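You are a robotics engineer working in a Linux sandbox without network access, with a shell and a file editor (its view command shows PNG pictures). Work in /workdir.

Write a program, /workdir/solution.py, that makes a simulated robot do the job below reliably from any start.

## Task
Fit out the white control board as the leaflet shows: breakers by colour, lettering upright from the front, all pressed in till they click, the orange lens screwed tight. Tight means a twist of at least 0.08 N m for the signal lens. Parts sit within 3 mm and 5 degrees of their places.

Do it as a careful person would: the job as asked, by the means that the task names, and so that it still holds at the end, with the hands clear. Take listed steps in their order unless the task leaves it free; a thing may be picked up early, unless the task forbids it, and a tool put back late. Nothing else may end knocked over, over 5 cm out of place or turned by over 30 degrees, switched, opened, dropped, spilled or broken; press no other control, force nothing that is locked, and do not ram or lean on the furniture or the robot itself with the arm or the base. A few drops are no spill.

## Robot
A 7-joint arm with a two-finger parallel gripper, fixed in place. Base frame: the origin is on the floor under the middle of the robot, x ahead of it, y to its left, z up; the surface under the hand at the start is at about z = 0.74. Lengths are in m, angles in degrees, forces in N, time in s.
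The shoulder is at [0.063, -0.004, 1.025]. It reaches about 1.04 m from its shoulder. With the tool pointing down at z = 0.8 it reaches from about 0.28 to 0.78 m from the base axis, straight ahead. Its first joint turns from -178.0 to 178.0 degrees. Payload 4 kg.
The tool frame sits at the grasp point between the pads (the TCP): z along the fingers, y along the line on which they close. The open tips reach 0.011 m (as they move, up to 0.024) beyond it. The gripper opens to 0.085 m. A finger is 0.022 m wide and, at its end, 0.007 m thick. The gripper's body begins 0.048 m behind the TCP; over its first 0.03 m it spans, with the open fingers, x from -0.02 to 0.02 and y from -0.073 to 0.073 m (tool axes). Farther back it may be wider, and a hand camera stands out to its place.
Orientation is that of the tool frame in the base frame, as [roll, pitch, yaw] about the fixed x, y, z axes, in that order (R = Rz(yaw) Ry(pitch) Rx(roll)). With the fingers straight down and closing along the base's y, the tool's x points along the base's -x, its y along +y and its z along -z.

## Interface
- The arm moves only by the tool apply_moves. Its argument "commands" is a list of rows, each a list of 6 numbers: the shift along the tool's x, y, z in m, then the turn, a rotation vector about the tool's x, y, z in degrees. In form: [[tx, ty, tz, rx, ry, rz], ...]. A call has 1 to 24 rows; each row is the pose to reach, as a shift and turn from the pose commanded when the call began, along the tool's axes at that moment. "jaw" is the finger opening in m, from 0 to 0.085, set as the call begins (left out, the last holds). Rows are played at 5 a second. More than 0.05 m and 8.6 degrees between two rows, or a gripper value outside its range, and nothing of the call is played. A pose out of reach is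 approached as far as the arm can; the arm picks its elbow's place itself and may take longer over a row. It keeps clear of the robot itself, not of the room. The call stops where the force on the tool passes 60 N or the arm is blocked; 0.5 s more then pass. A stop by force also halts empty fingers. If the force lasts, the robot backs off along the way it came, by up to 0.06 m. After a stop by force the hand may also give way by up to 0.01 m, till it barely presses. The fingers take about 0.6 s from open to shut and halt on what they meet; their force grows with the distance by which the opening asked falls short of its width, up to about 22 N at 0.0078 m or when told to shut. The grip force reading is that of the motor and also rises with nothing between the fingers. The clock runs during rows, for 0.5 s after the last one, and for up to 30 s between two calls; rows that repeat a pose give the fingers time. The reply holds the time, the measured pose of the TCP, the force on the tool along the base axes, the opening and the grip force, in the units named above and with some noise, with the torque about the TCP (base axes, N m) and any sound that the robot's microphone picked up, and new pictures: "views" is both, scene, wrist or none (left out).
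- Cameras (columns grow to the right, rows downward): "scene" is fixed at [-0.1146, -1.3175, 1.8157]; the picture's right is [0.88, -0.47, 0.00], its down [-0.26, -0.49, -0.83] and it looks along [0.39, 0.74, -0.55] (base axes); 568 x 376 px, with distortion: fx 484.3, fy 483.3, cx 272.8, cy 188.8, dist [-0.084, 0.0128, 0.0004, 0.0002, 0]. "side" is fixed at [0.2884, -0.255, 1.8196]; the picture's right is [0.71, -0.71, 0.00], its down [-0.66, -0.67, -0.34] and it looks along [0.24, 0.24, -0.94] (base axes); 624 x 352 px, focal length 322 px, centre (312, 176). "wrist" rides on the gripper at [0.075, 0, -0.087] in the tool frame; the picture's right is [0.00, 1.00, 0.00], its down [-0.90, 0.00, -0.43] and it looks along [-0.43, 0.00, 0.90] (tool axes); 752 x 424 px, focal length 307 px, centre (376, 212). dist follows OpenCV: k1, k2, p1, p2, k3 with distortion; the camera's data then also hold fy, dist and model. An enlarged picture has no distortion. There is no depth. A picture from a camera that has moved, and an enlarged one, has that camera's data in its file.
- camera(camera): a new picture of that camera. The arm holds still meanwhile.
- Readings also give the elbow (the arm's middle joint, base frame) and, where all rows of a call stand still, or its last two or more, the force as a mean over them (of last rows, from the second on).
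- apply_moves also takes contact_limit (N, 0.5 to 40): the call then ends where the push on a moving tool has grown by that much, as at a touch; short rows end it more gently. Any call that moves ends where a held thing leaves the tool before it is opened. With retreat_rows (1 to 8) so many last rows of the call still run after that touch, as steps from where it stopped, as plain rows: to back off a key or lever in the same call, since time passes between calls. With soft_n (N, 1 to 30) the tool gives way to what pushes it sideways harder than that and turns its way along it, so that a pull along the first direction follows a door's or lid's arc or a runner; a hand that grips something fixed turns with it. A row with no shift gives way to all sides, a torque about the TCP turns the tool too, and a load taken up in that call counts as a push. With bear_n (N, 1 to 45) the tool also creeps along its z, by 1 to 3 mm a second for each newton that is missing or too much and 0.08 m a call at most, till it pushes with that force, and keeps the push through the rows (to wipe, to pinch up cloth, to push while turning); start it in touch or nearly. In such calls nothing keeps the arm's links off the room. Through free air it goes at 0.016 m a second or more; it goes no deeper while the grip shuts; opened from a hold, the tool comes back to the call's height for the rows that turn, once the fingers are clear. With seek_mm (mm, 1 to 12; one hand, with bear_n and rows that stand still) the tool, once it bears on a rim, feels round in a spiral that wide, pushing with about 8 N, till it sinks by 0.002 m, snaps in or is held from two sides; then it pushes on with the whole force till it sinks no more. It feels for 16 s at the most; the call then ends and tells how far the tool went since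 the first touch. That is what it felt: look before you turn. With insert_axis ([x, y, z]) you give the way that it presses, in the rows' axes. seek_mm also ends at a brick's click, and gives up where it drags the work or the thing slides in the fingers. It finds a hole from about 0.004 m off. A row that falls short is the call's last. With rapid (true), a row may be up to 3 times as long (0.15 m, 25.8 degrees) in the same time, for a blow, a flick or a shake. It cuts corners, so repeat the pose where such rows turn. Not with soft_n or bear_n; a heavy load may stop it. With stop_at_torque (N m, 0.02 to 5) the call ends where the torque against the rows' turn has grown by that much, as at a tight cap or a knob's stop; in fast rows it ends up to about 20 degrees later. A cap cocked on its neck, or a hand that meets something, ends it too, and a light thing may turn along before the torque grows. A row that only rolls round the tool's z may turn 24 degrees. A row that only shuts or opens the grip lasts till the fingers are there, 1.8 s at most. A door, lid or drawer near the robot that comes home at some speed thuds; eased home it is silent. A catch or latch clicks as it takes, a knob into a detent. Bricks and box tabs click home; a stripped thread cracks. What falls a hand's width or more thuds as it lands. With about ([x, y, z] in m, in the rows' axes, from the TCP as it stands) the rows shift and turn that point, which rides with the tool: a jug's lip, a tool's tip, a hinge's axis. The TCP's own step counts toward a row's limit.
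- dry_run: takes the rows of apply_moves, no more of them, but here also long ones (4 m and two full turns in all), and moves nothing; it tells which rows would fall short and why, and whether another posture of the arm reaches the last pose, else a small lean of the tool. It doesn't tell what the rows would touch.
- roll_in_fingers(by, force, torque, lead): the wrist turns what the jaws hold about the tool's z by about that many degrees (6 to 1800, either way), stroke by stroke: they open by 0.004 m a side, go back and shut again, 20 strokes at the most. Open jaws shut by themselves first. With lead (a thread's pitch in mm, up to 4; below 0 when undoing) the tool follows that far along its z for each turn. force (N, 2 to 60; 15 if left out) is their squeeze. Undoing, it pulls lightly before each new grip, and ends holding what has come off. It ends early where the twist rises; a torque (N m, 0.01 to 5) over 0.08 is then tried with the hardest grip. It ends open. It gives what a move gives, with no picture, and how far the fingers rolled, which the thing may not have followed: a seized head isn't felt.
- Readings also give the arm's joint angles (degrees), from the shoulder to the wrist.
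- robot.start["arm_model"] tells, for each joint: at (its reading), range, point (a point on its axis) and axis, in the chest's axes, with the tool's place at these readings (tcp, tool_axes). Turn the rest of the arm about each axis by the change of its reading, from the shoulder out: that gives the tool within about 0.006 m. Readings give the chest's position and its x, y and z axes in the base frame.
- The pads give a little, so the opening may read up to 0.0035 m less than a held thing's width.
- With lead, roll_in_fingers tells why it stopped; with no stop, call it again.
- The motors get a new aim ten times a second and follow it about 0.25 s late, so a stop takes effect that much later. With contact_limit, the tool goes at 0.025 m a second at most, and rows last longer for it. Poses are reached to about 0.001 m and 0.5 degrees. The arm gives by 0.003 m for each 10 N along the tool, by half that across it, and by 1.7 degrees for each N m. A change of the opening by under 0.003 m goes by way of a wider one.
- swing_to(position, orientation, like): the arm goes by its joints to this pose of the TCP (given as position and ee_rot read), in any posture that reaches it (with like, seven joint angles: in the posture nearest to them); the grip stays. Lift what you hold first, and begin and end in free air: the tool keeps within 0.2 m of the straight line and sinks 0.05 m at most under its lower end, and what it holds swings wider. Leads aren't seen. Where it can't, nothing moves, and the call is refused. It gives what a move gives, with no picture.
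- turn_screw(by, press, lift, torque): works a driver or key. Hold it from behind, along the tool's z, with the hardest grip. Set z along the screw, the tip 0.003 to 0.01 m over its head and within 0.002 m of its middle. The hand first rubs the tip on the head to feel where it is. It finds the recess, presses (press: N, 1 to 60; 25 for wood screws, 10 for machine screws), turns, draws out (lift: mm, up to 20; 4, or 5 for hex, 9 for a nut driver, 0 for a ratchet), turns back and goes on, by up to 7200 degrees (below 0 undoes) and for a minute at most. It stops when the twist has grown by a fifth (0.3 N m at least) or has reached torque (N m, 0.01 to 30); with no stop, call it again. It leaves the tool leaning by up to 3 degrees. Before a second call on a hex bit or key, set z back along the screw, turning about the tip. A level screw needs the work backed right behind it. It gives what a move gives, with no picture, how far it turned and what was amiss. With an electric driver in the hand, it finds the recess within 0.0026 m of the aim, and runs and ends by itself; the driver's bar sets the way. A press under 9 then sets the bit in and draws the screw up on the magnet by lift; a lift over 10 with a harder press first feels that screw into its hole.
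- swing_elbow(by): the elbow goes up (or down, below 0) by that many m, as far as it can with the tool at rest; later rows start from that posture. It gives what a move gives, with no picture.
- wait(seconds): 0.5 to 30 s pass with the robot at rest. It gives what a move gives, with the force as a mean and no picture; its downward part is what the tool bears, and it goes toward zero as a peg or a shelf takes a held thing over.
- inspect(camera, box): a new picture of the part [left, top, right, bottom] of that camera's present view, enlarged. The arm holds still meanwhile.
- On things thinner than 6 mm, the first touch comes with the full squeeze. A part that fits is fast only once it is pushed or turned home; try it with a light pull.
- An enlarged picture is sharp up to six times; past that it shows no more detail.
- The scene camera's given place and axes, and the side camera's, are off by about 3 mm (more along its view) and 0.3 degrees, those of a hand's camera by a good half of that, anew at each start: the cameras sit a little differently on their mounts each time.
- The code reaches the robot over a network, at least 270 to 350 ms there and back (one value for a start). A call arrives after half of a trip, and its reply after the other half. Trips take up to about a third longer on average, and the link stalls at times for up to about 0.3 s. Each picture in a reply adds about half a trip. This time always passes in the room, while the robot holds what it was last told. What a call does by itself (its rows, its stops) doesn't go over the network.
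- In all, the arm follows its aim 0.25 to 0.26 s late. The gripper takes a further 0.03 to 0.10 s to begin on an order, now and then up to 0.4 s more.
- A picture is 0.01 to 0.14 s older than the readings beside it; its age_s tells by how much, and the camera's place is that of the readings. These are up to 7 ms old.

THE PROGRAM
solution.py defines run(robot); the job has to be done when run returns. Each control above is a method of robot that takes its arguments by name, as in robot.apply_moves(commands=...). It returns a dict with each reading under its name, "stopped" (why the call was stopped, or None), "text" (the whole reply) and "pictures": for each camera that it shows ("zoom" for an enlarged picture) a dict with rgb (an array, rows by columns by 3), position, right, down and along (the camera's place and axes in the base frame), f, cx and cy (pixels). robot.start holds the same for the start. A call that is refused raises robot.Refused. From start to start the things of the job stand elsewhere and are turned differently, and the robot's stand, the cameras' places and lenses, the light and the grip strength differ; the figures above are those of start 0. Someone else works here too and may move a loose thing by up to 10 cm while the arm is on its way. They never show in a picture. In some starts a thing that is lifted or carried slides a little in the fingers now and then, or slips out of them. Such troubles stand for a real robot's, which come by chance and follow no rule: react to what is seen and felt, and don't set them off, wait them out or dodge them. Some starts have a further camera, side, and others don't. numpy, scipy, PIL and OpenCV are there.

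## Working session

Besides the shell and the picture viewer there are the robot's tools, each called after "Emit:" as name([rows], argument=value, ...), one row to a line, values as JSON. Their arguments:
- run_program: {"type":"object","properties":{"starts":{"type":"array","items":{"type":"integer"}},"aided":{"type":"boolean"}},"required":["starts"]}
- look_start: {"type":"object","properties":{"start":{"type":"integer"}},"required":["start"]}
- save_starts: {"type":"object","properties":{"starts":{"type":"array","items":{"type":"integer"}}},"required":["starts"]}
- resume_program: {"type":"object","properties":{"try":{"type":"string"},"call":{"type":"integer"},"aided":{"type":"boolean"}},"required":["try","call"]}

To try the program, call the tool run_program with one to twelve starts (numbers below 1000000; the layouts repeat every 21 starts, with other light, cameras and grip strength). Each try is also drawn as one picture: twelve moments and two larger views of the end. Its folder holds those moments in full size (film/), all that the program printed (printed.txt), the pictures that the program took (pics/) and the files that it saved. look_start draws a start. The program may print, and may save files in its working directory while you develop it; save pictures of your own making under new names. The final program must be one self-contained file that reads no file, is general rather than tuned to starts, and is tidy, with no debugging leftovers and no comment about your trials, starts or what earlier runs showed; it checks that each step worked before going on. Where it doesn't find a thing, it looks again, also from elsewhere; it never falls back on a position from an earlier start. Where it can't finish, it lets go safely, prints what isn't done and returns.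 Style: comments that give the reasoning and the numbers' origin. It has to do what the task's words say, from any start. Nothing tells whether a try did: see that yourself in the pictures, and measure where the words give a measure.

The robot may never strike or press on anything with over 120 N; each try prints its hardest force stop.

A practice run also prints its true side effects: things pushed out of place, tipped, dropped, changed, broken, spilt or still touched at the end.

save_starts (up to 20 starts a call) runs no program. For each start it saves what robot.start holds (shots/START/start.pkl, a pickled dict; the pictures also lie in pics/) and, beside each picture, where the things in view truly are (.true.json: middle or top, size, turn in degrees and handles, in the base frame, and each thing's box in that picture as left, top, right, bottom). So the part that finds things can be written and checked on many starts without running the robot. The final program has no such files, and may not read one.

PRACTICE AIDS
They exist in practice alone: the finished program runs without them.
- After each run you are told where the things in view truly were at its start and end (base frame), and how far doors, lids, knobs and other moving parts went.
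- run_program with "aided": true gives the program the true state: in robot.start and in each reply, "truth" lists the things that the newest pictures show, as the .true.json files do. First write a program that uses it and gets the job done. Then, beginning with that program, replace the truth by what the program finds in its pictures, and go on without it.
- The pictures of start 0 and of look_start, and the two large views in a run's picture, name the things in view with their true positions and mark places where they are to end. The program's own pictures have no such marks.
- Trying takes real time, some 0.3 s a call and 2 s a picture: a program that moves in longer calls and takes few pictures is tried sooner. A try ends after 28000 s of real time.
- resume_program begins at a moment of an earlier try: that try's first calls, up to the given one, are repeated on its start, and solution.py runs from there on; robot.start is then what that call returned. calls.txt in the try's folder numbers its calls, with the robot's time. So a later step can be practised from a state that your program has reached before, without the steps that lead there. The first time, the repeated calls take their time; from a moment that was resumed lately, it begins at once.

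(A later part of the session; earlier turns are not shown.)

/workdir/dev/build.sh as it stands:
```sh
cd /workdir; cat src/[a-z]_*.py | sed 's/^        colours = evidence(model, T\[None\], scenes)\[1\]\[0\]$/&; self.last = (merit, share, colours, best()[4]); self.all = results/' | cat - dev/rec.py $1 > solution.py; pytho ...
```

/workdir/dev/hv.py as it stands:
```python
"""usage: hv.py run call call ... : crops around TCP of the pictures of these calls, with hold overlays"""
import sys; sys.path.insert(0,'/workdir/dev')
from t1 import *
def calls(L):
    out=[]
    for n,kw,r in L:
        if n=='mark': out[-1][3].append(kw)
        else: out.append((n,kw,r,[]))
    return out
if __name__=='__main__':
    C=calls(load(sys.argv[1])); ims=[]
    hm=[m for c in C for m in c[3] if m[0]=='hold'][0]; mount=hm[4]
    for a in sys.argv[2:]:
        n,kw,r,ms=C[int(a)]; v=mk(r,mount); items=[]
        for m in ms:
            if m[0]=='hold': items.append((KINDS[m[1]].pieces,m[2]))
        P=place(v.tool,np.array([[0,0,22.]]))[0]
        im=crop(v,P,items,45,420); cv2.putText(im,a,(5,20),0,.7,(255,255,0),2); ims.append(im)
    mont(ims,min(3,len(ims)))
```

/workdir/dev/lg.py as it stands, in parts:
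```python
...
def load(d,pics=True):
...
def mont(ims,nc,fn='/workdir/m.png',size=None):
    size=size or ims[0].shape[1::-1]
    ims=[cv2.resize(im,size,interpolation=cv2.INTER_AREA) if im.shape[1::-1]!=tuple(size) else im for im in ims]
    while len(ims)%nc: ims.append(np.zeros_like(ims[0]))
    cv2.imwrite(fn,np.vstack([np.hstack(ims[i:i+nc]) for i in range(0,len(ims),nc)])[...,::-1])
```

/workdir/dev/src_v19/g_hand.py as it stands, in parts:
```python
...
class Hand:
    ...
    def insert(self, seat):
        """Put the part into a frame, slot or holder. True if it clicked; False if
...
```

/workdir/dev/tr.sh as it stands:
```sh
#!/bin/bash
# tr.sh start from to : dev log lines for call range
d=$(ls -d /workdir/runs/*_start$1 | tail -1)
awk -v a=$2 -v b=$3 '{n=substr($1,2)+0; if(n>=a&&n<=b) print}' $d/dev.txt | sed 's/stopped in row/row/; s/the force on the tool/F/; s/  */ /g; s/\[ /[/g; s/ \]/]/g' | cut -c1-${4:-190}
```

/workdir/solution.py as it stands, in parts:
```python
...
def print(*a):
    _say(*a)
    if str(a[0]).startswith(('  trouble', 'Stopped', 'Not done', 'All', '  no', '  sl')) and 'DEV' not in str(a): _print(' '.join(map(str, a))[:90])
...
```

```bash
cd /workdir && grep -n "perches\|HOLDER_ROWS\|loose(seat.model)" src/*.py | cut -c1-150 && cp -r src dev/src_v19 && bash dev/build.sh dev/x_tumble.py && python3 -c "import ast;ast.parse(open('solution.py').read());print('ok')"
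```

```text
src/b_models.py:252:HOLDER_ROWS = Boxes([pose(p=(-68, side * 295, 10)) for side in (1, -1)], [(18, 68, 18)] * 2)
src/e_parts.py:136:    def perches(self, model):
src/e_parts.py:142:                    and part.model not in (model, LENS) + BREAKERS), HOLDER_ROWS.at(self.board))
src/e_parts.py:149:        perches = self.perches(model)
src/e_parts.py:150:        for T, half in zip(perches.poses, perches.halves):
src/e_parts.py:375:        for part in self.loose(seat.model):
src/f_plan.py:372:        parts = self.world.loose(seat.model)
src/h_job.py:106:        parts = hand.planner.touching(seat.model, world.board @ seat.pose) + world.loose(seat.model)
src/h_job.py:198:                if not world.loose(seat.model):
src/h_job.py:203:                if not world.loose(seat.model):
2510 solution.py
ok
```

Emit:
run_program(starts=[107,106,108,113,114,115])

```text
start 107: the program ran to its end; ended at 681 s after 278 calls; force stops 0; side effects: none; picture: runs/028_start107/film.png
truly, at the start (base frame, m): orange breaker middle [0.512, 0.195, 0.77], turned -90.0 degrees; green breaker middle [0.512, -0.315, 0.77], turned -90.0 degrees; yellow breaker middle [0.512, 0.315, 0.77], turned -90.0 degrees; orange breaker middle [0.512, -0.355, 0.77], turned -90.0 degrees; orange breaker middle [0.512, 0.275, 0.77], turned -90.0 degrees; yellow breaker middle [0.512, -0.395, 0.77], turned -90.0 degrees; green breaker middle [0.512, 0.235, 0.77], turned -90.0 degrees; orange breaker middle [0.512, -0.275, 0.77], turned -90.0 degrees; speed controller middle [0.468, 0.375, 0.758], turned 36.0 degrees; speed controller middle [0.426, 0.047, 0.752], turned -92.0 degrees; speed controller middle [0.422, -0.211, 0.752], turned 46.0 degrees;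 speed controller middle [0.457, -0.364, 0.758], turned -90.0 degrees; robot computer middle [0.589, 0.221, 0.763], turned 100.0 degrees; voltage regulator middle [0.785, -0.314, 0.757], turned -64.0 degrees; robot radio middle [0.535, -0.465, 0.75], turned 4.0 degrees; signal lens middle [0.64, -0.395, 0.77], turned -90.0 degrees
truly, at the end (base frame, m): orange breaker middle [0.512, 0.195, 0.77], turned -90.0 degrees; green breaker middle [0.512, -0.315, 0.77], turned -90.0 degrees; yellow breaker middle [0.512, 0.315, 0.77], turned -90.0 degrees; orange breaker middle [0.512, -0.355, 0.77], turned -90.0 degrees; orange breaker middle [0.513, 0.275, 0.77], turned -90.0 degrees; yellow breaker middle [0.512, -0.395, 0.77], turned -90.0 degrees; green breaker middle [0.512, 0.235, 0.77], turned -90.0 degrees; orange breaker middle [0.512, -0.275, 0.77], turned -90.0 degrees; speed controller middle [0.546, -0.162, 0.772], turned -90.0 degrees; speed controller middle [0.612, 0.082, 0.772], turned -90.0 degrees; speed controller middle [0.612, -0.162, 0.772], turned -90.0 degrees; speed controller middle [0.546, 0.082, 0.772], turned -90.0 degrees; robot computer middle [0.706, 0.082, 0.772], turned -90.0 degrees; voltage regulator middle [0.706, -0.008, 0.77], turned -90.0 degrees; robot radio middle [0.706, -0.092, 0.77], turned -90.0 degrees; signal lens middle [0.706, -0.183, 0.79], turned 163.0 degrees
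All 16 parts are in.
calls 279 sim 681 real 880 cpu 61

start 106: the program ran to its end; ended at 896 s after 341 calls; force stops 0; side effects: none; picture: runs/028_start106/film.png
truly, at the start (base frame, m): orange breaker middle [0.622, 0.159, 0.756], turned 138.0 degrees; green breaker middle [0.612, -0.315, 0.77], turned -90.0 degrees; yellow breaker middle [0.612, 0.315, 0.77], turned -90.0 degrees; orange breaker middle [0.612, -0.355, 0.77], turned -90.0 degrees; orange breaker middle [0.612, 0.275, 0.77], turned -90.0 degrees; yellow breaker middle [0.612, -0.395, 0.77], turned -90.0 degrees; green breaker middle [0.614, 0.215, 0.768], turned -78.0 degrees; orange breaker middle [0.612, -0.275, 0.77], turned -90.0 degrees; speed controller middle [0.9, 0.265, 0.752], turned -94.0 degrees; speed controller middle [0.605, 0.387, 0.759], turned -41.0 degrees; speed controller middle [0.525, -0.333, 0.752], turned 89.0 degrees; speed controller middle [0.552, -0.187, 0.759], turned -106.0 degrees; robot computer middle [0.723, 0.232, 0.763], turned 104.0 degrees; voltage regulator middle [0.553, -0.409, 0.756], turned 86.0 degrees; robot radio middle [0.685, -0.453, 0.759], turned -131.0 degrees; signal lens middle [0.766, -0.402, 0.77], turned 86.0 degrees
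truly, at the end (base frame, m): orange breaker middle [0.621, 0.161, 0.756], turned 93.0 degrees; green breaker middle [0.612, -0.315, 0.77], turned -90.0 degrees; yellow breaker middle [0.612, 0.315, 0.77], turned -90.0 degrees; orange breaker middle [0.612, -0.355, 0.77], turned -90.0 degrees; orange breaker middle [0.612, 0.275, 0.77], turned -90.0 degrees; yellow breaker middle [0.612, -0.395, 0.77], turned -90.0 degrees; green breaker middle [0.614, 0.215, 0.768], turned -78.0 degrees; orange breaker middle [0.612, -0.275, 0.77], turned -90.0 degrees; speed controller middle [0.712, 0.082, 0.772], turned -90.0 degrees; speed controller middle [0.646, 0.082, 0.772], turned 90.0 degrees; speed controller middle [0.646, -0.162, 0.772], turned 90.0 degrees; speed controller middle [0.712, -0.162, 0.772], turned -90.0 degrees; robot computer middle [0.806, 0.082, 0.772], turned -90.0 degrees; voltage regulator middle [0.806, -0.008, 0.77], turned -90.0 degrees; robot radio middle [0.806, -0.092, 0.77], turned -90.0 degrees; signal lens middle [0.806, -0.183, 0.79], turned 161.0 degrees
  trouble: the signal lens is not where it was
  trouble: the speed controller is not where it was
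All 16 parts are in.
calls 342 sim 895 real 1136 cpu 100

start 108: the program ran to its end; ended at 776 s after 325 calls; force stops 0; side effects: none; picture: runs/028_start108/film.png
truly, at the start (base frame, m): orange breaker middle [0.512, 0.445, 0.77], turned -90.0 degrees; green breaker middle [0.512, -0.065, 0.77], turned -90.0 degrees; yellow breaker middle [0.512, 0.565, 0.77], turned -90.0 degrees; orange breaker middle [0.512, -0.105, 0.77], turned -90.0 degrees; orange breaker middle [0.512, 0.528, 0.771], turned -90.0 degrees; yellow breaker middle [0.512, -0.145, 0.77], turned -90.0 degrees; green breaker middle [0.505, 0.506, 0.763], turned 90.0 degrees; orange breaker middle [0.512, -0.025, 0.77], turned -90.0 degrees; speed controller middle [0.421, 0.209, 0.752], turned 93.0 degrees; speed controller middle [0.604, 0.552, 0.763], turned -14.0 degrees; speed controller middle [0.628, -0.218, 0.752], turned -176.0 degrees; speed controller middle [0.417, 0.06, 0.752], turned -99.0 degrees; robot computer middle [0.515, 0.653, 0.758], turned -49.0 degrees; voltage regulator middle [0.429, -0.016, 0.75], turned 78.0 degrees; robot radio middle [0.764, -0.124, 0.761], turned 57.0 degrees; signal lens middle [0.685, -0.157, 0.77], turned -160.0 degrees
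truly, at the end (base frame, m): orange breaker middle [0.512, 0.445, 0.77], turned -90.0 degrees; green breaker middle [0.512, -0.065, 0.77], turned -90.0 degrees; yellow breaker middle [0.512, 0.565, 0.77], turned -90.0 degrees; orange breaker middle [0.512, -0.105, 0.77], turned -90.0 degrees; orange breaker middle [0.512, 0.528, 0.771], turned -90.0 degrees; yellow breaker middle [0.512, -0.145, 0.77], turned -90.0 degrees; green breaker middle [0.505, 0.506, 0.763], turned 90.0 degrees; orange breaker middle [0.512, -0.025, 0.77], turned -90.0 degrees; speed controller middle [0.546, 0.332, 0.772], turned 90.0 degrees; speed controller middle [0.612, 0.332, 0.772], turned -90.0 degrees; speed controller middle [0.546, 0.088, 0.772], turned -90.0 degrees; speed controller middle [0.612, 0.088, 0.772], turned -90.0 degrees; robot computer middle [0.706, 0.332, 0.772], turned -90.0 degrees; voltage regulator middle [0.706, 0.242, 0.77], turned -90.0 degrees; robot radio middle [0.706, 0.158, 0.77], turned -90.0 degrees; signal lens middle [0.706, 0.067, 0.79], turned 92.0 degrees
  trouble: no grip reaches it
All 16 parts are in.
calls 326 sim 776 real 928 cpu 66

start 113: the program ran to its end; ended at 777 s after 319 calls; force stops 0; side effects: none; picture: runs/028_start113/film.png
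truly, at the start (base frame, m): orange breaker middle [0.512, 0.045, 0.77], turned -90.0 degrees; green breaker middle [0.512, -0.465, 0.77], turned -90.0 degrees; yellow breaker middle [0.488, 0.189, 0.756], turned -99.0 degrees; orange breaker middle [0.512, -0.505, 0.77], turned -90.0 degrees; orange breaker middle [0.512, 0.125, 0.77], turned -90.0 degrees; yellow breaker middle [0.495, -0.573, 0.756], turned -93.0 degrees; green breaker middle [0.512, 0.085, 0.77], turned -90.0 degrees; orange breaker middle [0.512, -0.425, 0.77], turned -90.0 degrees; speed controller middle [0.419, -0.132, 0.752], turned 9.0 degrees; speed controller middle [0.653, 0.18, 0.763], turned -21.0 degrees; speed controller middle [0.672, -0.615, 0.759], turned 51.0 degrees; speed controller middle [0.418, -0.541, 0.752], turned -4.0 degrees; robot computer middle [0.761, 0.083, 0.763], turned -132.0 degrees; voltage regulator middle [0.525, -0.62, 0.75], turned 80.0 degrees; robot radio middle [0.444, -0.315, 0.756], turned 104.0 degrees; signal lens middle [0.736, -0.548, 0.77], turned 88.0 degrees
truly, at the end (base frame, m): orange breaker middle [0.512, 0.045, 0.77], turned -90.0 degrees; green breaker middle [0.512, -0.465, 0.77], turned -90.0 degrees; yellow breaker middle [0.488, 0.189, 0.756], turned -82.0 degrees; orange breaker middle [0.512, -0.505, 0.77], turned -90.0 degrees; orange breaker middle [0.512, 0.125, 0.77], turned -90.0 degrees; yellow breaker middle [0.495, -0.573, 0.756], turned -117.0 degrees; green breaker middle [0.512, 0.085, 0.77], turned -90.0 degrees; orange breaker middle [0.512, -0.425, 0.77], turned -90.0 degrees; speed controller middle [0.612, -0.068, 0.772], turned 90.0 degrees; speed controller middle [0.546, -0.068, 0.772], turned -90.0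 degrees; speed controller middle [0.612, -0.312, 0.772], turned 90.0 degrees; speed controller middle [0.546, -0.312, 0.772], turned -90.0 degrees; robot computer middle [0.706, -0.068, 0.772], turned -90.0 degrees; voltage regulator middle [0.706, -0.158, 0.77], turned -91.0 degrees; robot radio middle [0.706, -0.242, 0.77], turned -90.0 degrees; signal lens middle [0.706, -0.333, 0.79], turned -165.0 degrees
All 16 parts are in.
calls 320 sim 777 real 954 cpu 77

start 114: the program ran to its end; ended at 740 s after 305 calls; force stops 0; side effects: none; picture: runs/028_start114/film.png
truly, at the start (base frame, m): orange breaker middle [0.577, 0.116, 0.756], turned -38.0 degrees; green breaker middle [0.562, -0.365, 0.77], turned -90.0 degrees; yellow breaker middle [0.562, 0.265, 0.77], turned -90.0 degrees; orange breaker middle [0.562, -0.405, 0.77], turned -90.0 degrees; orange breaker middle [0.562, 0.225, 0.77], turned -90.0 degrees; yellow breaker middle [0.562, -0.445, 0.77], turned -90.0 degrees; green breaker middle [0.562, 0.185, 0.77], turned -90.0 degrees; orange breaker middle [0.562, -0.325, 0.77], turned -90.0 degrees; speed controller middle [0.514, 0.346, 0.752], turned 143.0 degrees; speed controller middle [0.47, 0.207, 0.752], turned -66.0 degrees; speed controller middle [0.701, -0.511, 0.752], turned -5.0 degrees; speed controller middle [0.468, -0.17, 0.752], turned -145.0 degrees; robot computer middle [0.677, 0.308, 0.763], turned 103.0 degrees; voltage regulator middle [0.505, -0.468, 0.757], turned -116.0 degrees; robot radio middle [0.791, -0.463, 0.761], turned 56.0 degrees; signal lens middle [0.71, -0.432, 0.77], turned 33.0 degrees
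truly, at the end (base frame, m): orange breaker middle [0.577, 0.116, 0.756], turned -89.0 degrees; green breaker middle [0.562, -0.365, 0.77], turned -90.0 degrees; yellow breaker middle [0.562, 0.265, 0.77], turned -90.0 degrees; orange breaker middle [0.562, -0.405, 0.77], turned -90.0 degrees; orange breaker middle [0.562, 0.225, 0.77], turned -90.0 degrees; yellow breaker middle [0.562, -0.445, 0.77], turned -90.0 degrees; green breaker middle [0.562, 0.185, 0.77], turned -90.0 degrees; orange breaker middle [0.562, -0.325, 0.77], turned -90.0 degrees; speed controller middle [0.596, 0.032, 0.772], turned 90.0 degrees; speed controller middle [0.596, -0.212, 0.772], turned -90.0 degrees; speed controller middle [0.662, -0.212, 0.772], turned -90.0 degrees; speed controller middle [0.662, 0.032, 0.772], turned -90.0 degrees; robot computer middle [0.756, 0.032, 0.772], turned -90.0 degrees; voltage regulator middle [0.756, -0.058, 0.77], turned -90.0 degrees; robot radio middle [0.756, -0.142, 0.77], turned -90.0 degrees; signal lens middle [0.756, -0.233, 0.79], turned 131.0 degrees
All 16 parts are in.
calls 306 sim 739 real 934 cpu 83

start 115: the program ran to its end; ended at 1459 s after 518 calls; force stops 0; side effects: none; picture: runs/028_start115/film.png
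truly, at the start (base frame, m): orange breaker middle [0.512, 0.145, 0.77], turned -90.0 degrees; green breaker middle [0.512, -0.365, 0.77], turned -90.0 degrees; yellow breaker middle [0.512, 0.265, 0.77], turned -90.0 degrees; orange breaker middle [0.512, -0.405, 0.77], turned -90.0 degrees; orange breaker middle [0.512, 0.225, 0.77], turned -90.0 degrees; yellow breaker middle [0.512, -0.445, 0.77], turned -90.0 degrees; green breaker middle [0.512, 0.185, 0.77], turned -90.0 degrees; orange breaker middle [0.512, -0.325, 0.77], turned -90.0 degrees; speed controller middle [0.445, 0.114, 0.752], turned -92.0 degrees; speed controller middle [0.603, 0.324, 0.76], turned 44.0 degrees; speed controller middle [0.8, -0.479, 0.758], turned 126.0 degrees; speed controller middle [0.442, -0.472, 0.752], turned -77.0 degrees; robot computer middle [0.47, 0.353, 0.752], turned 28.0 degrees; voltage regulator middle [0.622, -0.337, 0.761], turned 58.0 degrees; robot radio middle [0.705, -0.324, 0.761], turned 42.0 degrees; signal lens middle [0.64, -0.445, 0.77], turned -90.0 degrees
truly, at the end (base frame, m): orange breaker middle [0.512, 0.145, 0.77], turned -90.0 degrees; green breaker middle [0.512, -0.365, 0.77], turned -90.0 degrees; yellow breaker middle [0.512, 0.265, 0.77], turned -90.0 degrees; orange breaker middle [0.512, -0.405, 0.77], turned -90.0 degrees; orange breaker middle [0.512, 0.225, 0.77], turned -90.0 degrees; yellow breaker middle [0.512, -0.445, 0.77], turned -90.0 degrees; green breaker middle [0.512, 0.185, 0.77], turned -90.0 degrees; orange breaker middle [0.512, -0.325, 0.77], turned -90.0 degrees; speed controller middle [0.548, -0.211, 0.772], turned -90.0 degrees; speed controller middle [0.612, 0.033, 0.772], turned 90.0 degrees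; speed controller middle [0.546, 0.033, 0.772], turned 90.0 degrees; speed controller middle [0.614, -0.211, 0.772], turned -90.0 degrees; robot computer middle [0.706, 0.034, 0.772], turned -90.0 degrees; voltage regulator middle [0.706, -0.056, 0.77], turned -89.0 degrees; robot radio middle [0.707, -0.14, 0.77], turned -90.0 degrees; signal lens middle [0.656, -0.277, 0.772], turned -135.0 degrees
  trouble: the fingers shut to 20 mm, not 32
  trouble: stopped in row 13: the held thing left the tool; the commanded pose is now the 
  trouble: the signal lens is not where it was
  trouble: out of reach, approached as far as the arm can
  trouble: it does not come tight
  trouble: the fingers shut to 20 mm, not 32
  trouble: the fingers are 21 mm apart, not 32
  trouble: the signal lens is not where it was
  trouble: the signal lens is not where it was
  trouble: the signal lens is not where it was
  trouble: the signal lens is not where it was
  trouble: the signal lens is not where it was
  no signal lens is to be seen
  the seat 3 FAILED
  trouble: it did not click
Not done: signal lens for the socket at (126, -143)
calls 519 sim 1459 real 1875 cpu 164
```

```bash
cd /workdir && grep -n "lens\|trouble\|wound" runs/028_start115/dev.txt | sed 's/  */ /g' | cut -d: -f2- | cut -c1-175 | head -90
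```

```text
[8 28] found signal lens [ 60.1 -355.2 10.6] tilt 0 3
[11 63] the arm unwound [41. 16. -1. 73. 0. 90. -5.]
[21 82] trouble: DEV drop computer at [ 16. 270. 70.]
[48 138] trouble: DEV drop regulator at [ 45. -184. 72.]
[59 161] trouble: the fingers shut to 20 mm, not 32
[74 206] trouble: stopped in row 13: the held thing left the tool; the commanded pose is now the measured one
[102 263] trouble: DEV drop radio at [ 127. -175. 72.]
[153 411] refit signal lens True [-0.1 0.4 0.2 -0. 0. 87.7] 3 [5.06, 0.75, 1.0, 0.6] at [ 60. -354.8 10.8] tilt 0
[153 411] signal lens for the socket at (126, -143)
[162 425] trouble: DEV drop signal lens at [ 1. -310. 79.]
[166 434] found signal lens [ -4.7 -201.1 8.1] tilt 90 2
[167 440] refit signal lens False [0. 0. 0. 0. 0. 0.] 2 [3.86, 0.18, 1.0, 0.6] at [ -4.7 -201.1 8.1] tilt 90
[167 440] trouble: the signal lens is not where it was
[170 448] found signal lens [ -4.6 -201.1 8.1] tilt 90 2
[177 475] refit signal lens True [-0. -0. 0.1 -0. -0. 0. ] 3 [4.11, 0.31, 1.0, 0.6] at [ -4.6 -201.2 8.2] tilt 90
[177 475] signal lens for the bench at (-170, -200), on the way
[189 499] refit signal lens True [-20.3 15. 2.5 -2.6 104. -88.7] 1 [4.03, 0.49, 1.0, 0.6] at [-190.3 -185. -0.5] tilt 0
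[190 505] refit signal lens True [ -1.1 -3.3 -2.4 9.2 -105.6 93.6] 2 [3.96, 0.94, 1.0, 0.25] at [-191.4 -188.4 -3. ] tilt 90
[191 511] refit signal lens True [-0.1 0.1 0.1 0. -0. 0.1] 3 [4.24, 0.84, 1.0, 0.25] at [-191.5 -188.3 -2.9] tilt 90
[191 511] signal lens for the socket at (126, -143)
[197 528] the arm unwound [-47. 17. -6. 73. 2. 90. 3.]
[208 558] wound 128 h 4.2 twist -0.03 [-1.1 1.3 0. ] True []
[209 560] wound 108 h 4.5 twist 0.01 [ 0.1 -1.3 1.8] False []
[215 570] trouble: out of reach, approached as far as the arm can
[220 586] the arm unwound [-18. 15. 3. 75. -1. 90. 3.]
[221 589] refit signal lens True [ 4.1 6.1 -10.1 20.2 -5. 4.3] 1 [3.62, 0.8, 1.0, -0.8] at [ 130.1 -136.9 21.4] tilt 21
[222 593] agree signal lens -0.52 
[222 593] refit signal lens True [ -1.5 -13. -2.9 -19.1 8.7 -25.7] 1 [3.67, 0.5, 1.0, -0.2] at [ 128.6 -149.9 18.5] tilt 0
[223 597] refit signal lens True [-4.7 16.1 -0. 0. -0. 95.1] 1 [3.55, 0.48, 1.0, -0.2] at [ 123.8 -133.8 18.5] tilt 0
[223 597] signal lens for the socket at (126, -143)
[235 629] wound 320 h -2.0 twist -0.01 [7.7 0.3 0.2] False []
[241 652] wound 640 h 1.1 twist 0.01 [0.5 1.7 3.5] False []
[251 698] wound 960 h 1.2 twist 0.01 [3.5 1.8 4.7] False []
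[257 721] wound 1280 h 2.5 twist 0.01 [-1.1 1.2 3.7] False []
[263 744] wound 1600 h 3.9 twist -0.03 [-1.3 2. 6.1] False []
[269 760] trouble: it does not come tight
[271 765] agree signal lens -0.24 
[271 765] refit signal lens False [0. 0. 0. 0. 0. 0.] 1 [3.17, 0.23, 1.0, -0.2] at [ 126. -143. 31.5] tilt 0
[275 786] found signal lens [ 118.4 -133.1 19.7] tilt 6 1
[276 792] refit signal lens True [-8.4 2.8 -1.1 5. -2.9 46.4] 1 [3.72, 0.49, 1.0, -0.2] at [ 110. -130.3 18.5] tilt 0
[276 792] signal lens for the socket at (126, -143)
[282 803] trouble: the fingers shut to 20 mm, not 32
[284 807] agree signal lens -3.65 
[284 807] refit signal lens False [0. 0. 0. 0. 0. 0.] 1 [-1.22, 0.17, 0.0, -0.55] at [ 110. -130.3 18.5] tilt 0
[287 820] found signal lens [ 202.5 -140.7 5.3] tilt 37 2
[292 839] refit signal lens True [ 1.1 0.6 5.2 0.1 37. 3.8] 1 [3.16, 0.52, 0.99, -0.2] at [ 203.6 -140.1 10.5] tilt 0
[292 839] signal lens for the socket at (126, -143)
[304 869] wound 184 h -3.6 twist 0.02 [-0.9 1.2 3.4] False []
[312 887] trouble: the fingers are 21 mm apart, not 32
[314 892] agree signal lens -2.19 
[314 892] refit signal lens False [0. 0. 0. 0. 0. 0.] 1 [-1.25, 0.15, 0.0, -0.55] at [ 126. -143. 31.5] tilt 0
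[323 927] found signal lens [ 74.6 -193.6 18.5] tilt 0 1
[324 931] refit signal lens False [0. 0. 0. 0. 0. 0.] 1 [3.86, 0.15, 1.0, 0.6] at [ 74.6 -193.6 18.5] tilt 0
[324 931] trouble: the signal lens is not where it was
[331 956] found signal lens [ 70.6 -189.5 18.5] tilt 0 1
[332 960] refit signal lens False [0. 0. 0. 0. 0. 0.] 1 [4.02, 0.2, 1.0, 0.6] at [ 70.6 -189.5 18.5] tilt 0
[332 960] trouble: the signal lens is not where it was
[339 986] found signal lens [ 70.3 -189.5 18.5] tilt 0 1
[340 990] agree signal lens 0.53 
[340 990] refit signal lens False [0. 0. 0. 0. 0. 0.] 1 [4.31, 0.33, 1.0, 0.6] at [ 70.3 -189.5 18.5] tilt 0
[342 998] refit signal lens False [0. 0. 0. 0. 0. 0.] 1 [3.96, 0.18, 1.0, 0.6] at [ 70.3 -189.5 18.5] tilt 0
[342 998] trouble: the signal lens is not where it was
[349 1021] found signal lens [ 71. -188.6 21.4] tilt 26 1
[350 1024] refit signal lens False [0. 0. 0. 0. 0. 0.] 1 [4.23, 0.36, 1.0, 0.6] at [ 71. -188.6 21.4] tilt 26
[350 1024] trouble: the signal lens is not where it was
[361 1064] found signal lens [ 74.6 -191.5 16.6] tilt 25 1
[362 1068] refit signal lens False [0. 0. 0. 0. 0. 0.] 1 [3.5, 0.17, 1.0, 0.6] at [ 74.6 -191.5 16.6] tilt 25
[362 1068] trouble: the signal lens is not where it was
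[379 1126] no signal lens is to be seen
[389 1147] trouble: DEV drop speed controller at [-137. 201. 70.]
[418 1218] trouble: DEV drop speed controller at [ 33. -123. 70.]
[425 1239] trouble: it did not click
[457 1316] trouble: DEV drop speed controller at [ 184. -309. 72.]
[484 1377] trouble: DEV drop speed controller at [-169. 202. 91.]
[518 1459] Not done: signal lens for the socket at (126, -143)
```

```bash
cd /workdir && bash dev/tr.sh 115 177 235 190 | grep -v "refit\|agree" | head -40; cat > dev/lz.py <<'EOF'
"""usage: lz.py start call[:x,y,z] ... : zoomed crops round the amber blob of these calls"""
import sys; sys.path.insert(0,'/workdir/dev')
from hv import *
C=calls(load(sys.argv[1],False)); ims=[]
for a in sys.argv[2:]:
    c=int(a)
    while not C[c][2].get('pictures'): c-=1
    im=cv2.imdecode(np.frombuffer(C[c][2]['pictures']['wrist']['rgb'],np.uint8),1)
    f=im.astype(float)+1
    m=((f[...,0]>60)&(f[...,2]/f[...,0]<0.2)&(f[...,1]/f[...,0]>0.42)&(f[...,1]/f[...,0]<0.7)).astype(np.uint8)
    n,_,st,ce=cv2.connectedComponentsWithStats(m)
    u,v=ce[1+st[1:,4].argmax()] if n>1 else (376,212)
    z=cv2.warpAffine(im,np.array([[3,0,180-3*u],[0,3,180-3*v]]),(360,360),flags=cv2.INTER_CUBIC)
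    cv2.putText(z,str(c),(5,20),0,.7,(255,255,0),2); ims.append(z)
mont(ims,min(5,len(ims)))
EOF
cd dev && python lz.py 115 167 177 189 190 191 201 221 222 223 230 271 276 292 324 340
```

```text
[177 475] signal lens for the bench at (-170, -200), on the way
[181 483] picked cost 3.2 w 32/46 lean 0 open 31.4 miss [0.6 0.8 1.1 0.1 -0.1 -0.3] F [0.1 0.2 -0.1] j [-31. 54. -3. 71. 3. 55. 23.]
[185 492] at [0.6 0.5 -0.6] tilt 0.2 F [0. 0. -0.1] M [0.0, -0.01, 0.03] [] row 6: F lean 0
[191 511] signal lens for the socket at (126, -143)
[195 518] picked cost 12.2 w 32/46 lean 60 open 29.2 miss [0.4 0.4 1. 0.2 -0.1 0.2] F [-0.1 -0.2 -0.1] j [-84. 76. -34. 72. -10. 80. 134.]
[197 528] the arm unwound [-47. 17. -6. 73. 2. 90. 3.]
[199 536] hold doubt 0.0 [0. -0. 0.2 0.1 0. -0.1] open 29.2 
[201 546] hold doubt 0.0 [0. -0. 0.2 0. -0. -0.] open 29.2 
[207 554] at [-0.1 -1.7 5.2] tilt 0.0 F [0.2 -0.7 1.4] M [-0.01, 0.01, 0.02] [] row 6: F lean 30
[208 558] wound 128 h 4.2 twist -0.03 [-1.1 1.3 0.] True []
[209 560] wound 108 h 4.5 twist 0.01 [0.1 -1.3 1.8] False []
[215 570] trouble: out of reach, approached as far as the arm can
[220 586] the arm unwound [-18. 15. 3. 75. -1. 90. 3.]
[223 597] signal lens for the socket at (126, -143)
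[227 604] picked cost 5.2 w 32/46 lean 0 open 31.9 miss [0.3 0.6 0.3 0.2 0. 0.2] F [1.1 0.4 0.] j [-12. 66. 23. 44. -22. 74. -48.]
[229 613] hold doubt 0.0 [0. 0.1 -0. -0. 0. 0.] open 32.4 
[233 619] at [-0.1 0.3 -0.6] tilt 0.3 F [0. -0.4 0.9] M [0.02, -0.05, 0.0] [] row 11: F lean 0
[235 629] wound 320 h -2.0 twist -0.01 [7.7 0.3 0.2] False []
```

View /workdir/m.png

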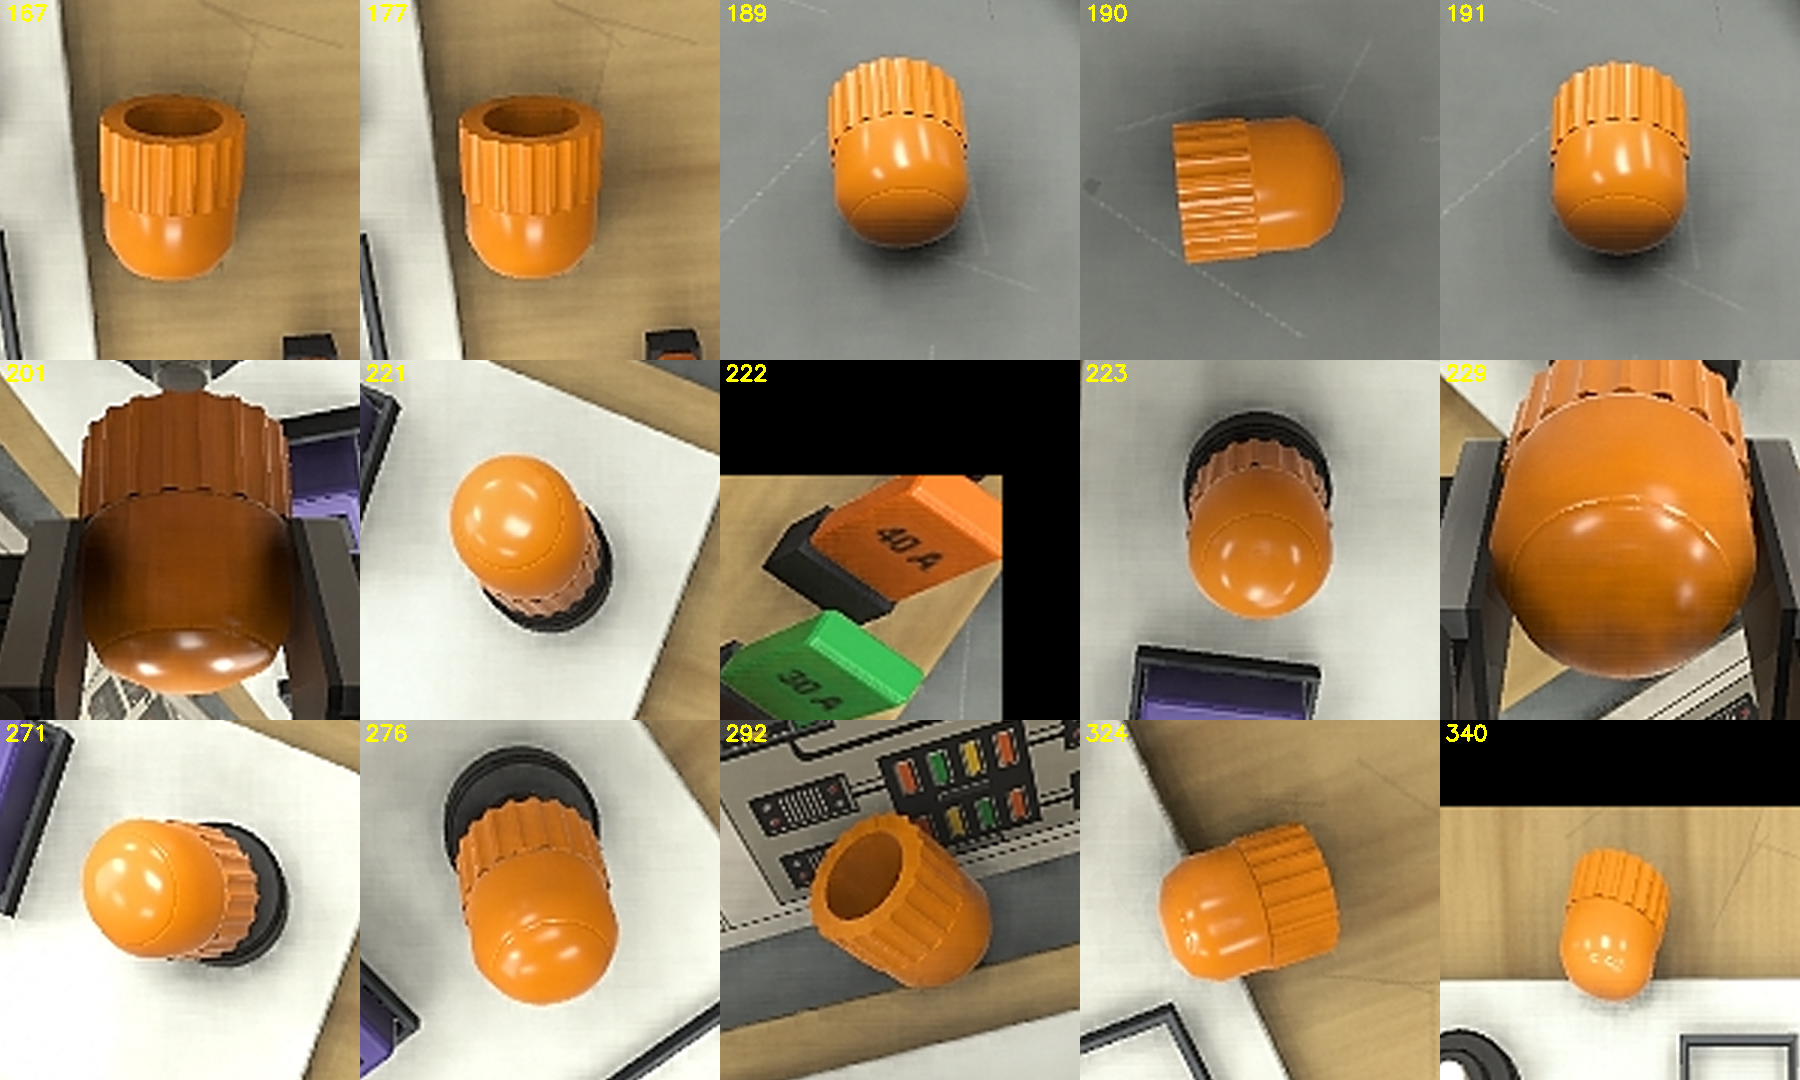

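```bash
cd /workdir && cat src/c_sight.py; bash dev/tr.sh 115 207 221 200; cat dev/t1.py | head -40
```

```text
# ------------------------------------------------------------------- sight

HIDDEN, UNKNOWN = len(PALETTE), len(PALETTE) + 1
LEVELS, LEVEL_STEP = 64, 0.04
# The looks of the coloured plastics: the share of white that gloss mixes in, the
# tint of the light (shaded sides get theirs off the wood), and how unlikely that is.
LOOKS = ((0.0, 1, 0.0), (0.1, 1, 0.3), (0.25, 1, 0.6), (0.45, 1, 0.9), (0.65, 1, 1.3),
         (0.0, (0.55, 0.44, 0.22), 1.0))
# Where black plastic mirrors the ceiling lamps, it is nearly as light as the table.
BLACK_LOOKS = ((0.0, 1, 0.0), (0.0, 1.4, 1.0))


def colour_table():
    """Log-likelihood of every quantised colour for every surface. The floor
    keeps glints, print and blur from counting for too much."""
    rgb = (np.indices((LEVELS,) * 3).reshape(3, -1).T + 0.5) * LEVEL_STEP

    def hue(c):
        return np.stack([c[..., 0] - c[..., 1], c[..., 1] - c[..., 2]], -1) \
            / (c.sum(-1, keepdims=True) + 0.15)

    seen, bright = hue(rgb), rgb.mean(1)
    table = np.zeros((len(PALETTE) + 2, len(rgb)), np.float32)
    table[:len(PALETTE)] = -4
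    for index, (pure, spread, least, most) in enumerate(PALETTE.values()):
        # Pictures are gamma coded, and it is light that mixes.
        light = np.array(pure) ** 2.2
        looks = LOOKS if index >= COLOUR['orange'] else BLACK_LOOKS if index == COLOUR['black'] else LOOKS[:1]
        for gloss, tint, cost in looks:
            colour = (light + gloss * (light.mean() - light)) ** (1 / 2.2) * tint
            shade = np.log(bright / colour.mean())
            off = np.maximum(np.maximum(np.log(least + gloss) - shade, shade - np.log(most + gloss / 2)), 0)
            # Grain and quantising blur the hue of dark pixels most, and cameras
            # differ by about a fifth in how strong they show a colour.
            wide = np.hypot(spread * (1 - 0.8 * gloss), 0.012 / bright)
            shift, strength = seen - hue(colour), length(hue(colour))
            paler = shift @ unit(hue(colour))
            miss = ((length(shift) ** 2 - paler ** 2) / wide ** 2
                    + paler ** 2 / (wide ** 2 + (0.2 * strength) ** 2))
            table[index] = np.maximum(table[index], -0.5 * miss - 0.5 * (off / 0.1) ** 2 - cost)
    # A second half serves where red is burnt out and may truly be any higher.
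    cube = table.reshape(len(table), LEVELS, -1)
    burnt = np.maximum.accumulate(cube[:, ::-1], axis=1)[:, ::-1]
    return np.c_[table, burnt.reshape(table.shape)]


LIKELIHOOD = colour_table()


def hull(uv):
    return cv2.convexHull(uv.astype(np.float32), returnPoints=False)[:, 0]


class View:
    """One picture of the hand camera. Its place is taken from the TCP reading
    and the mount, which the board calibrates, rather than as given."""

    def __init__(self, picture, tool, opening, mount):
        self.rgb, self.f = picture['rgb'], picture['f']
        self.middle = np.array([picture['cx'], picture['cy']]) - 0.5
        self.size = np.array(self.rgb.shape[1::-1])
        self.tool, self.opening = tool, opening
        self.anchor = pose(camera_axes(picture), tool[:3, 3])
        self.remount(mount)
        self.fingers = np.zeros(self.rgb.shape[:2], np.uint8)
        palm = Boxes(pose(p=(0, 0, -55)), (20, 60, 20))
        for corners in (finger_boxes(opening) + palm).at(tool).corners():
            self.fill(self.fingers, corners, 1)

    def remount(self, mount):
        self.pose = self.anchor @ mount
        self.eye = self.pose[:3, 3]
        lens = np.array([[self.f, 0, self.middle[0]], [0, self.f, self.middle[1]], [0, 0, 1]])
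        self.matrix = lens @ inverse(self.pose)[:3]

    def project(self, points):
        """Pixel (column, row) and depth."""
        p = points @ self.matrix[:, :3].T + self.matrix[:, 3]
        depth = np.maximum(p[..., 2], 1.0)
        return p[..., :2] / depth[..., None], depth

    def rays(self, uv):
        """Directions of pixels, one unit deep."""
        flat = (uv - self.middle) / self.f
        return flat @ self.pose[:3, :2].T + self.pose[:3, 2]

    def on_level(self, uv, z):
        rays = self.rays(uv)
        return self.eye + rays * ((z - self.eye[2]) / np.minimum(rays[..., 2], -1e-3))[..., None]

    def shows(self, uv, margin=2):
        inside = np.all((uv >= margin) & (uv <= self.size - 1 - margin), -1)
        u, v = np.moveaxis(np.clip(np.round(uv), 0, self.size - 1).astype(int), -1, 0)
        return inside & (self.fingers[v, u] == 0)

    def fill(self, canvas, cloud, value):
        uv, depth = self.project(cloud)
        if depth.min() > 5:
            cv2.fillConvexPoly(canvas, np.round(uv[hull(uv)] * 8).astype(np.int32),
                               int(value), shift=3)

    def sample(self, image, uv):
        uv = uv.astype(np.float32)
        return cv2.remap(image, uv[..., 0], uv[..., 1], cv2.INTER_LINEAR,
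                         borderMode=cv2.BORDER_REPLICATE)

    def settle(self, board, leaflet, tint):
        """Work out what the picture would show without loose parts, and take
        its exposure from that. Returns the colour of the table in it."""
        self.scenery = np.full(self.rgb.shape[:2], COLOUR['table'], np.uint8)
        grid = np.indices(self.scenery.shape)[::-1].transpose(1, 2, 0)
        spot = place(inverse(board), self.on_level(grid, board[2, 3] + TABLE_TOP))
        self.scenery[(np.abs(spot[..., 1]) > 580) | (np.abs(spot[..., 0] - 15) > 380)] = HIDDEN
        self.scenery[np.all(np.abs(spot[..., :2] - WOOD.centre[:2]) < WOOD.half[:2], -1)] = COLOUR['wood']
        for piece in FIXTURES:
            self.fill(self.scenery, place(board, piece.cloud), piece.colour)
        for corners in leaflet.corners():
            self.fill(self.scenery, corners, UNKNOWN)
        self.scenery[self.fingers > 0] = HIDDEN
        labels, rgb = self.scenery[::4, ::4], self.rgb[::4, ::4]
        plain = labels <= COLOUR['white']
        known = np.array([entry[0] for entry in PALETTE.values()])
        ratios = rgb[plain] / known[labels[plain]] if plain.sum() > 200 else np.full((1, 3), 130.0)
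        # The plate is often burnt out, which spoils its hue.
        hues = ratios[labels[plain] != COLOUR['white']] if tint is None else tint[None]
        tint = np.median(hues / np.maximum(hues.mean(1, keepdims=True), 1), axis=0)
        tint = tint / tint.mean()
        smooth = cv2.GaussianBlur(self.rgb.astype(np.float32), (0, 0), 0.6)
        exposure = (tint * np.median(ratios.mean(1))).astype(np.float32)
        self.image, self.burnt = smooth / exposure, 240 / exposure[0]
        self.codes = self.encode(self.image)
        return tint

    def encode(self, colours):
        """The columns of LIKELIHOOD that these colours fall in."""
        red, green, blue = np.moveaxis(np.clip(colours / LEVEL_STEP, 0, LEVELS - 1).astype(np.int32), -1, 0)
        return (((colours[..., 0] > self.burnt) * LEVELS + red) * LEVELS + green) * LEVELS + blue


def camera_axes(picture):
    u, _, vt = np.linalg.svd(np.c_[picture['right'], picture['down'], picture['along']])
    return u @ vt


def outline(view, pieces, T, spacing):
    """Points on the visible outlines of the pieces, in the model's frame, with
    their outward normals in the picture and their colours."""
    eye = place(inverse(T), view.eye[None])[0]
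    drawn = []
    for piece in pieces:
        uv, depth = view.project(place(T, piece.cloud))
        seen_from_above = eye[2] - piece.centre[2] > 0.2 * length(eye)
        if depth.min() < 20 or (piece.trim and not seen_from_above):
            continue
        ring = hull(uv)
        if len(ring) > 2:
            sides = uv[np.roll(ring, -1)] - uv[ring]
            drawn.append((piece, ring, uv[ring], unit(sides[:, ::-1] * [1, -1]), length(sides),
                          spacing * view.f / depth.mean()))
    found = []
    for piece, ring, _, normals, sides, step in drawn:
        if not piece.sharp:
            continue
        ends = np.cumsum(sides)
        marks = np.linspace(0, ends[-1], max(int(ends[-1] / max(step, 2)), 8), endpoint=False)
        side = np.searchsorted(ends, marks, 'right')
        t = 1 - (ends[side] - marks) / sides[side]
        a, b = piece.cloud[ring[side]], piece.cloud[np.roll(ring, -1)[side]]
        points = a + (b - a) * t[:, None]
        outside = view.project(place(T, points))[0] + normals[side]
        keep = view.shows(outside)
        for other, _, other_corners, other_normals, _, _ in drawn:
            if other is not piece and (other.trim or not piece.trim):
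                offsets = outside @ other_normals.T - np.sum(other_corners * other_normals, 1)
                keep &= offsets.max(1) > 0.5
        found.append(np.c_[points, normals[side], np.full(len(side), piece.colour)][keep])
    found = np.vstack(found + [np.zeros((0, 6))])
    colours = found[:, 5].astype(int)
    return found[:, :3], found[:, 3:5], colours if T[2, 2] > 0.6 else IN_SHADE[colours]


def find_edges(view, uv, normals, colours, reach):
    """Along each normal, the offset in pixels to the nearest strong step that
    has the right colour inside, and how far that step is to be trusted."""
    step = max(0.5, reach / 16)
    rise, clear = 2, 4
    count = int(np.ceil(reach / step)) + 1
    offsets = np.arange(-count - clear, count + clear + 1) * step
    profile = view.sample(view.image, uv[:, None] + normals[:, None] * offsets[:, None])
    fits = LIKELIHOOD[colours[:, None], view.encode(profile)]

    def at(values, by):
        return values[:, clear + by:values.shape[1] - clear + by]

    slope = length(at(profile, rise) - at(profile, -rise))
    inside, outside = at(fits, -clear), at(fits, clear)
    belief = np.exp(0.4 * inside) / (1 + np.exp(-2 * (inside - outside)))
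    score = np.minimum(slope, 0.3 + 0.1 * slope) * belief
    score *= np.exp(-0.5 * (offsets[clear:-clear] / reach) ** 2)
    peak = (slope[:, 1:-1] >= slope[:, :-2]) & (slope[:, 1:-1] > slope[:, 2:])
    score = score[:, 1:-1] * peak
    best, rows = score.argmax(1) + 1, np.arange(len(uv))
    before, top, after = (slope[rows, best + by] for by in (-1, 0, 1))
    between = np.clip(0.5 * (before - after) / np.minimum(before - 2 * top + after, -1e-6), -1, 1)
    trust = np.clip((score[rows, best - 1] - 0.015) / 0.1, 0, 1)
    return offsets[clear + best] + between * step, trust


def edge_terms(view, pieces, T, reach, blockers, spacing):
    """For outline points: where they are, how their pixel offset to the edge
    found changes as they move, that offset, and a robust weight."""
    points, normals, colours = outline(view, pieces, T, spacing)
    points = place(T, points)
    keep = ~blockers.hide(view.eye, points, 0.5)
    points, normals, colours = points[keep], normals[keep], colours[keep]
    if not len(points):
        return points, points, np.zeros(0), np.zeros(0), np.zeros(0)
    uv, depth = view.project(points)
    scale = view.f / np.median(depth)
    window = max(reach * scale, 2.0)
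    # Rounded edges darken, so outlines show about 0.2 mm inside the true ones.
    offset, trust = find_edges(view, uv - 0.2 * scale * normals, normals, colours, window)
    slant = np.sum(normals * (uv - view.middle), 1) / view.f
    slope = (np.c_[normals, -slant] @ view.pose[:3, :3].T) * (view.f / depth)[:, None]
    # Neither the pixels nor the models are better than this.
    noise = np.hypot(0.35, 0.15 * scale)
    agrees = trust / (1 + (offset / max(noise, window / 3)) ** 2) ** 2
    return points, slope, offset, agrees / noise ** 2, agrees


def motion_columns(points, slope, origin):
    return np.c_[slope, np.radians(np.cross(points - origin, slope))]
[207 554] at [-0.1 -1.7 5.2] tilt 0.0 F [0.2 -0.7 1.4] M [-0.01, 0.01, 0.02] [] row 6: F lean 30
[208 558] wound 128 h 4.2 twist -0.03 [-1.1 1.3 0.] True []
[209 560] wound 108 h 4.5 twist 0.01 [0.1 -1.3 1.8] False []
[215 570] trouble: out of reach, approached as far as the arm can
[220 586] the arm unwound [-18. 15. 3. 75. -1. 90. 3.]
[221 589] refit signal lens True [4.1 6.1 -10.1 20.2 -5. 4.3] 1 [3.62, 0.8, 1.0, -0.8] at [130.1 -136.9 21.4] tilt 21
import os,sys,time,glob; sys.path.insert(0,'/workdir/dev')
from lg import *
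for f in sorted(glob.glob(os.environ.get('SRC','/workdir/src')+'/[a-h]_*.py')): exec(open(f).read().replace('T[None], scenes)[1][0]\n','T[None], scenes)[1][0]; self.last = (merit, share, colours, best()[4]); self.all = results\n'))
def tool(r): return pose(Rotation.from_euler('xyz', r['ee_rot'], degrees=True).as_matrix(), 1000*np.array(r['position']))
def mk(r,mount): return View(r['pictures']['wrist'],tool(r),1000*r['opening'],mount)
def calib(L,show=True):
    r=L[0][2]; p=r['pictures']['wrist']; mount=pose(p=camera_axes(p).T@(1000*(p['position']-r['position'])))
    t=time.time(); hv=mk(marked(L,'high')[0][1],mount); sc,board=spot_board(hv); b0=board; t1=time.time()
    V=[hv]+[mk(r,mount) for _,r in marked(L,'survey')]
    tint=hv.settle(board,Boxes(),None)
    for v in V[1:]: v.settle(board,Boxes(),tint)
    board,mount,sh=calibrate(V,board,mount)
    B=[kw[1:] for n,kw,r in L if n=='mark' and kw[0]=='B'][0]
    if show: print('%.2f'%sc,b0[:2,3]-B,board[:3,3]-[*B,759],'%.2f'%turn_vector(board[:3,:3])[2],(inverse(V[1].tool)@V[1].pose)[:3,3],turn_vector(mount[:3,:3]),'%.2f'%sh,'%.1f %.1f'%(t1-t,time.time()-t1))
    return V,board,mount,tint
if __name__=='__main__':
    for s in range(21,40): print(s,end=' '); calib(load(s))
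def overlay(v,items,box=None,k=3,reach=None):
    box=(0,0,*v.size) if box is None else box
    box=[int(b) for b in box]; pad=cv2.copyMakeBorder(v.rgb,300,300,300,300,0)
    im=cv2.resize(pad[box[1]+300:box[3]+300,box[0]+300:box[2]+300],None,fx=k,fy=k,interpolation=cv2.INTER_CUBIC)
    for pieces,T in items:
        P,N,C=outline(v,pieces,T,2.5); uv=v.project(place(T,P))[0]
        for p in ((uv+.5-box[:2])*k-.5): cv2.circle(im,tuple(np.round(p*8).astype(int)),8,(0,255,255),-1,cv2.LINE_AA,3)
    return im
from lay import layout
def short(n): return n.split()[0][0].upper() if 'breaker' in n else n.split()[-1][:3]
def errs(part,TR):
    m=part.model; mid=place(part.pose,np.array([[0,0,-4. if m in BREAKERS else 2 if m is CONTROLLER else 0]]))[0]
    c=[t for t in TR if short(t['name'])==short(m.name)]
    if not c: return None,np.ones(3)*99,99,99
    t=min(c,key=lambda t:length(mid-np.array(t['centre'])*1e3))
    R=part.pose[:3,:3]; tilt=angle_between(R[:,2],EZ); x=R[:,1] if m in BREAKERS else R[:,0]
    dy=wrap(np.degrees(np.arctan2(x[1],x[0]))-t['yaw']); 
    if len(m.twins)>1: dy=wrap(2*dy)/2
    if m.is_round or t['tilt']>40: dy=0
    return t,mid-np.array(t['centre'])*1e3,dy,tilt-t['tilt']
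def world_of(s,L=None):
    L=L or load(s); V,board,mount,tint=calib(L,False); leaf=find_leaflet(V,board)
    for v in V: v.settle(board,leaf,tint)
```

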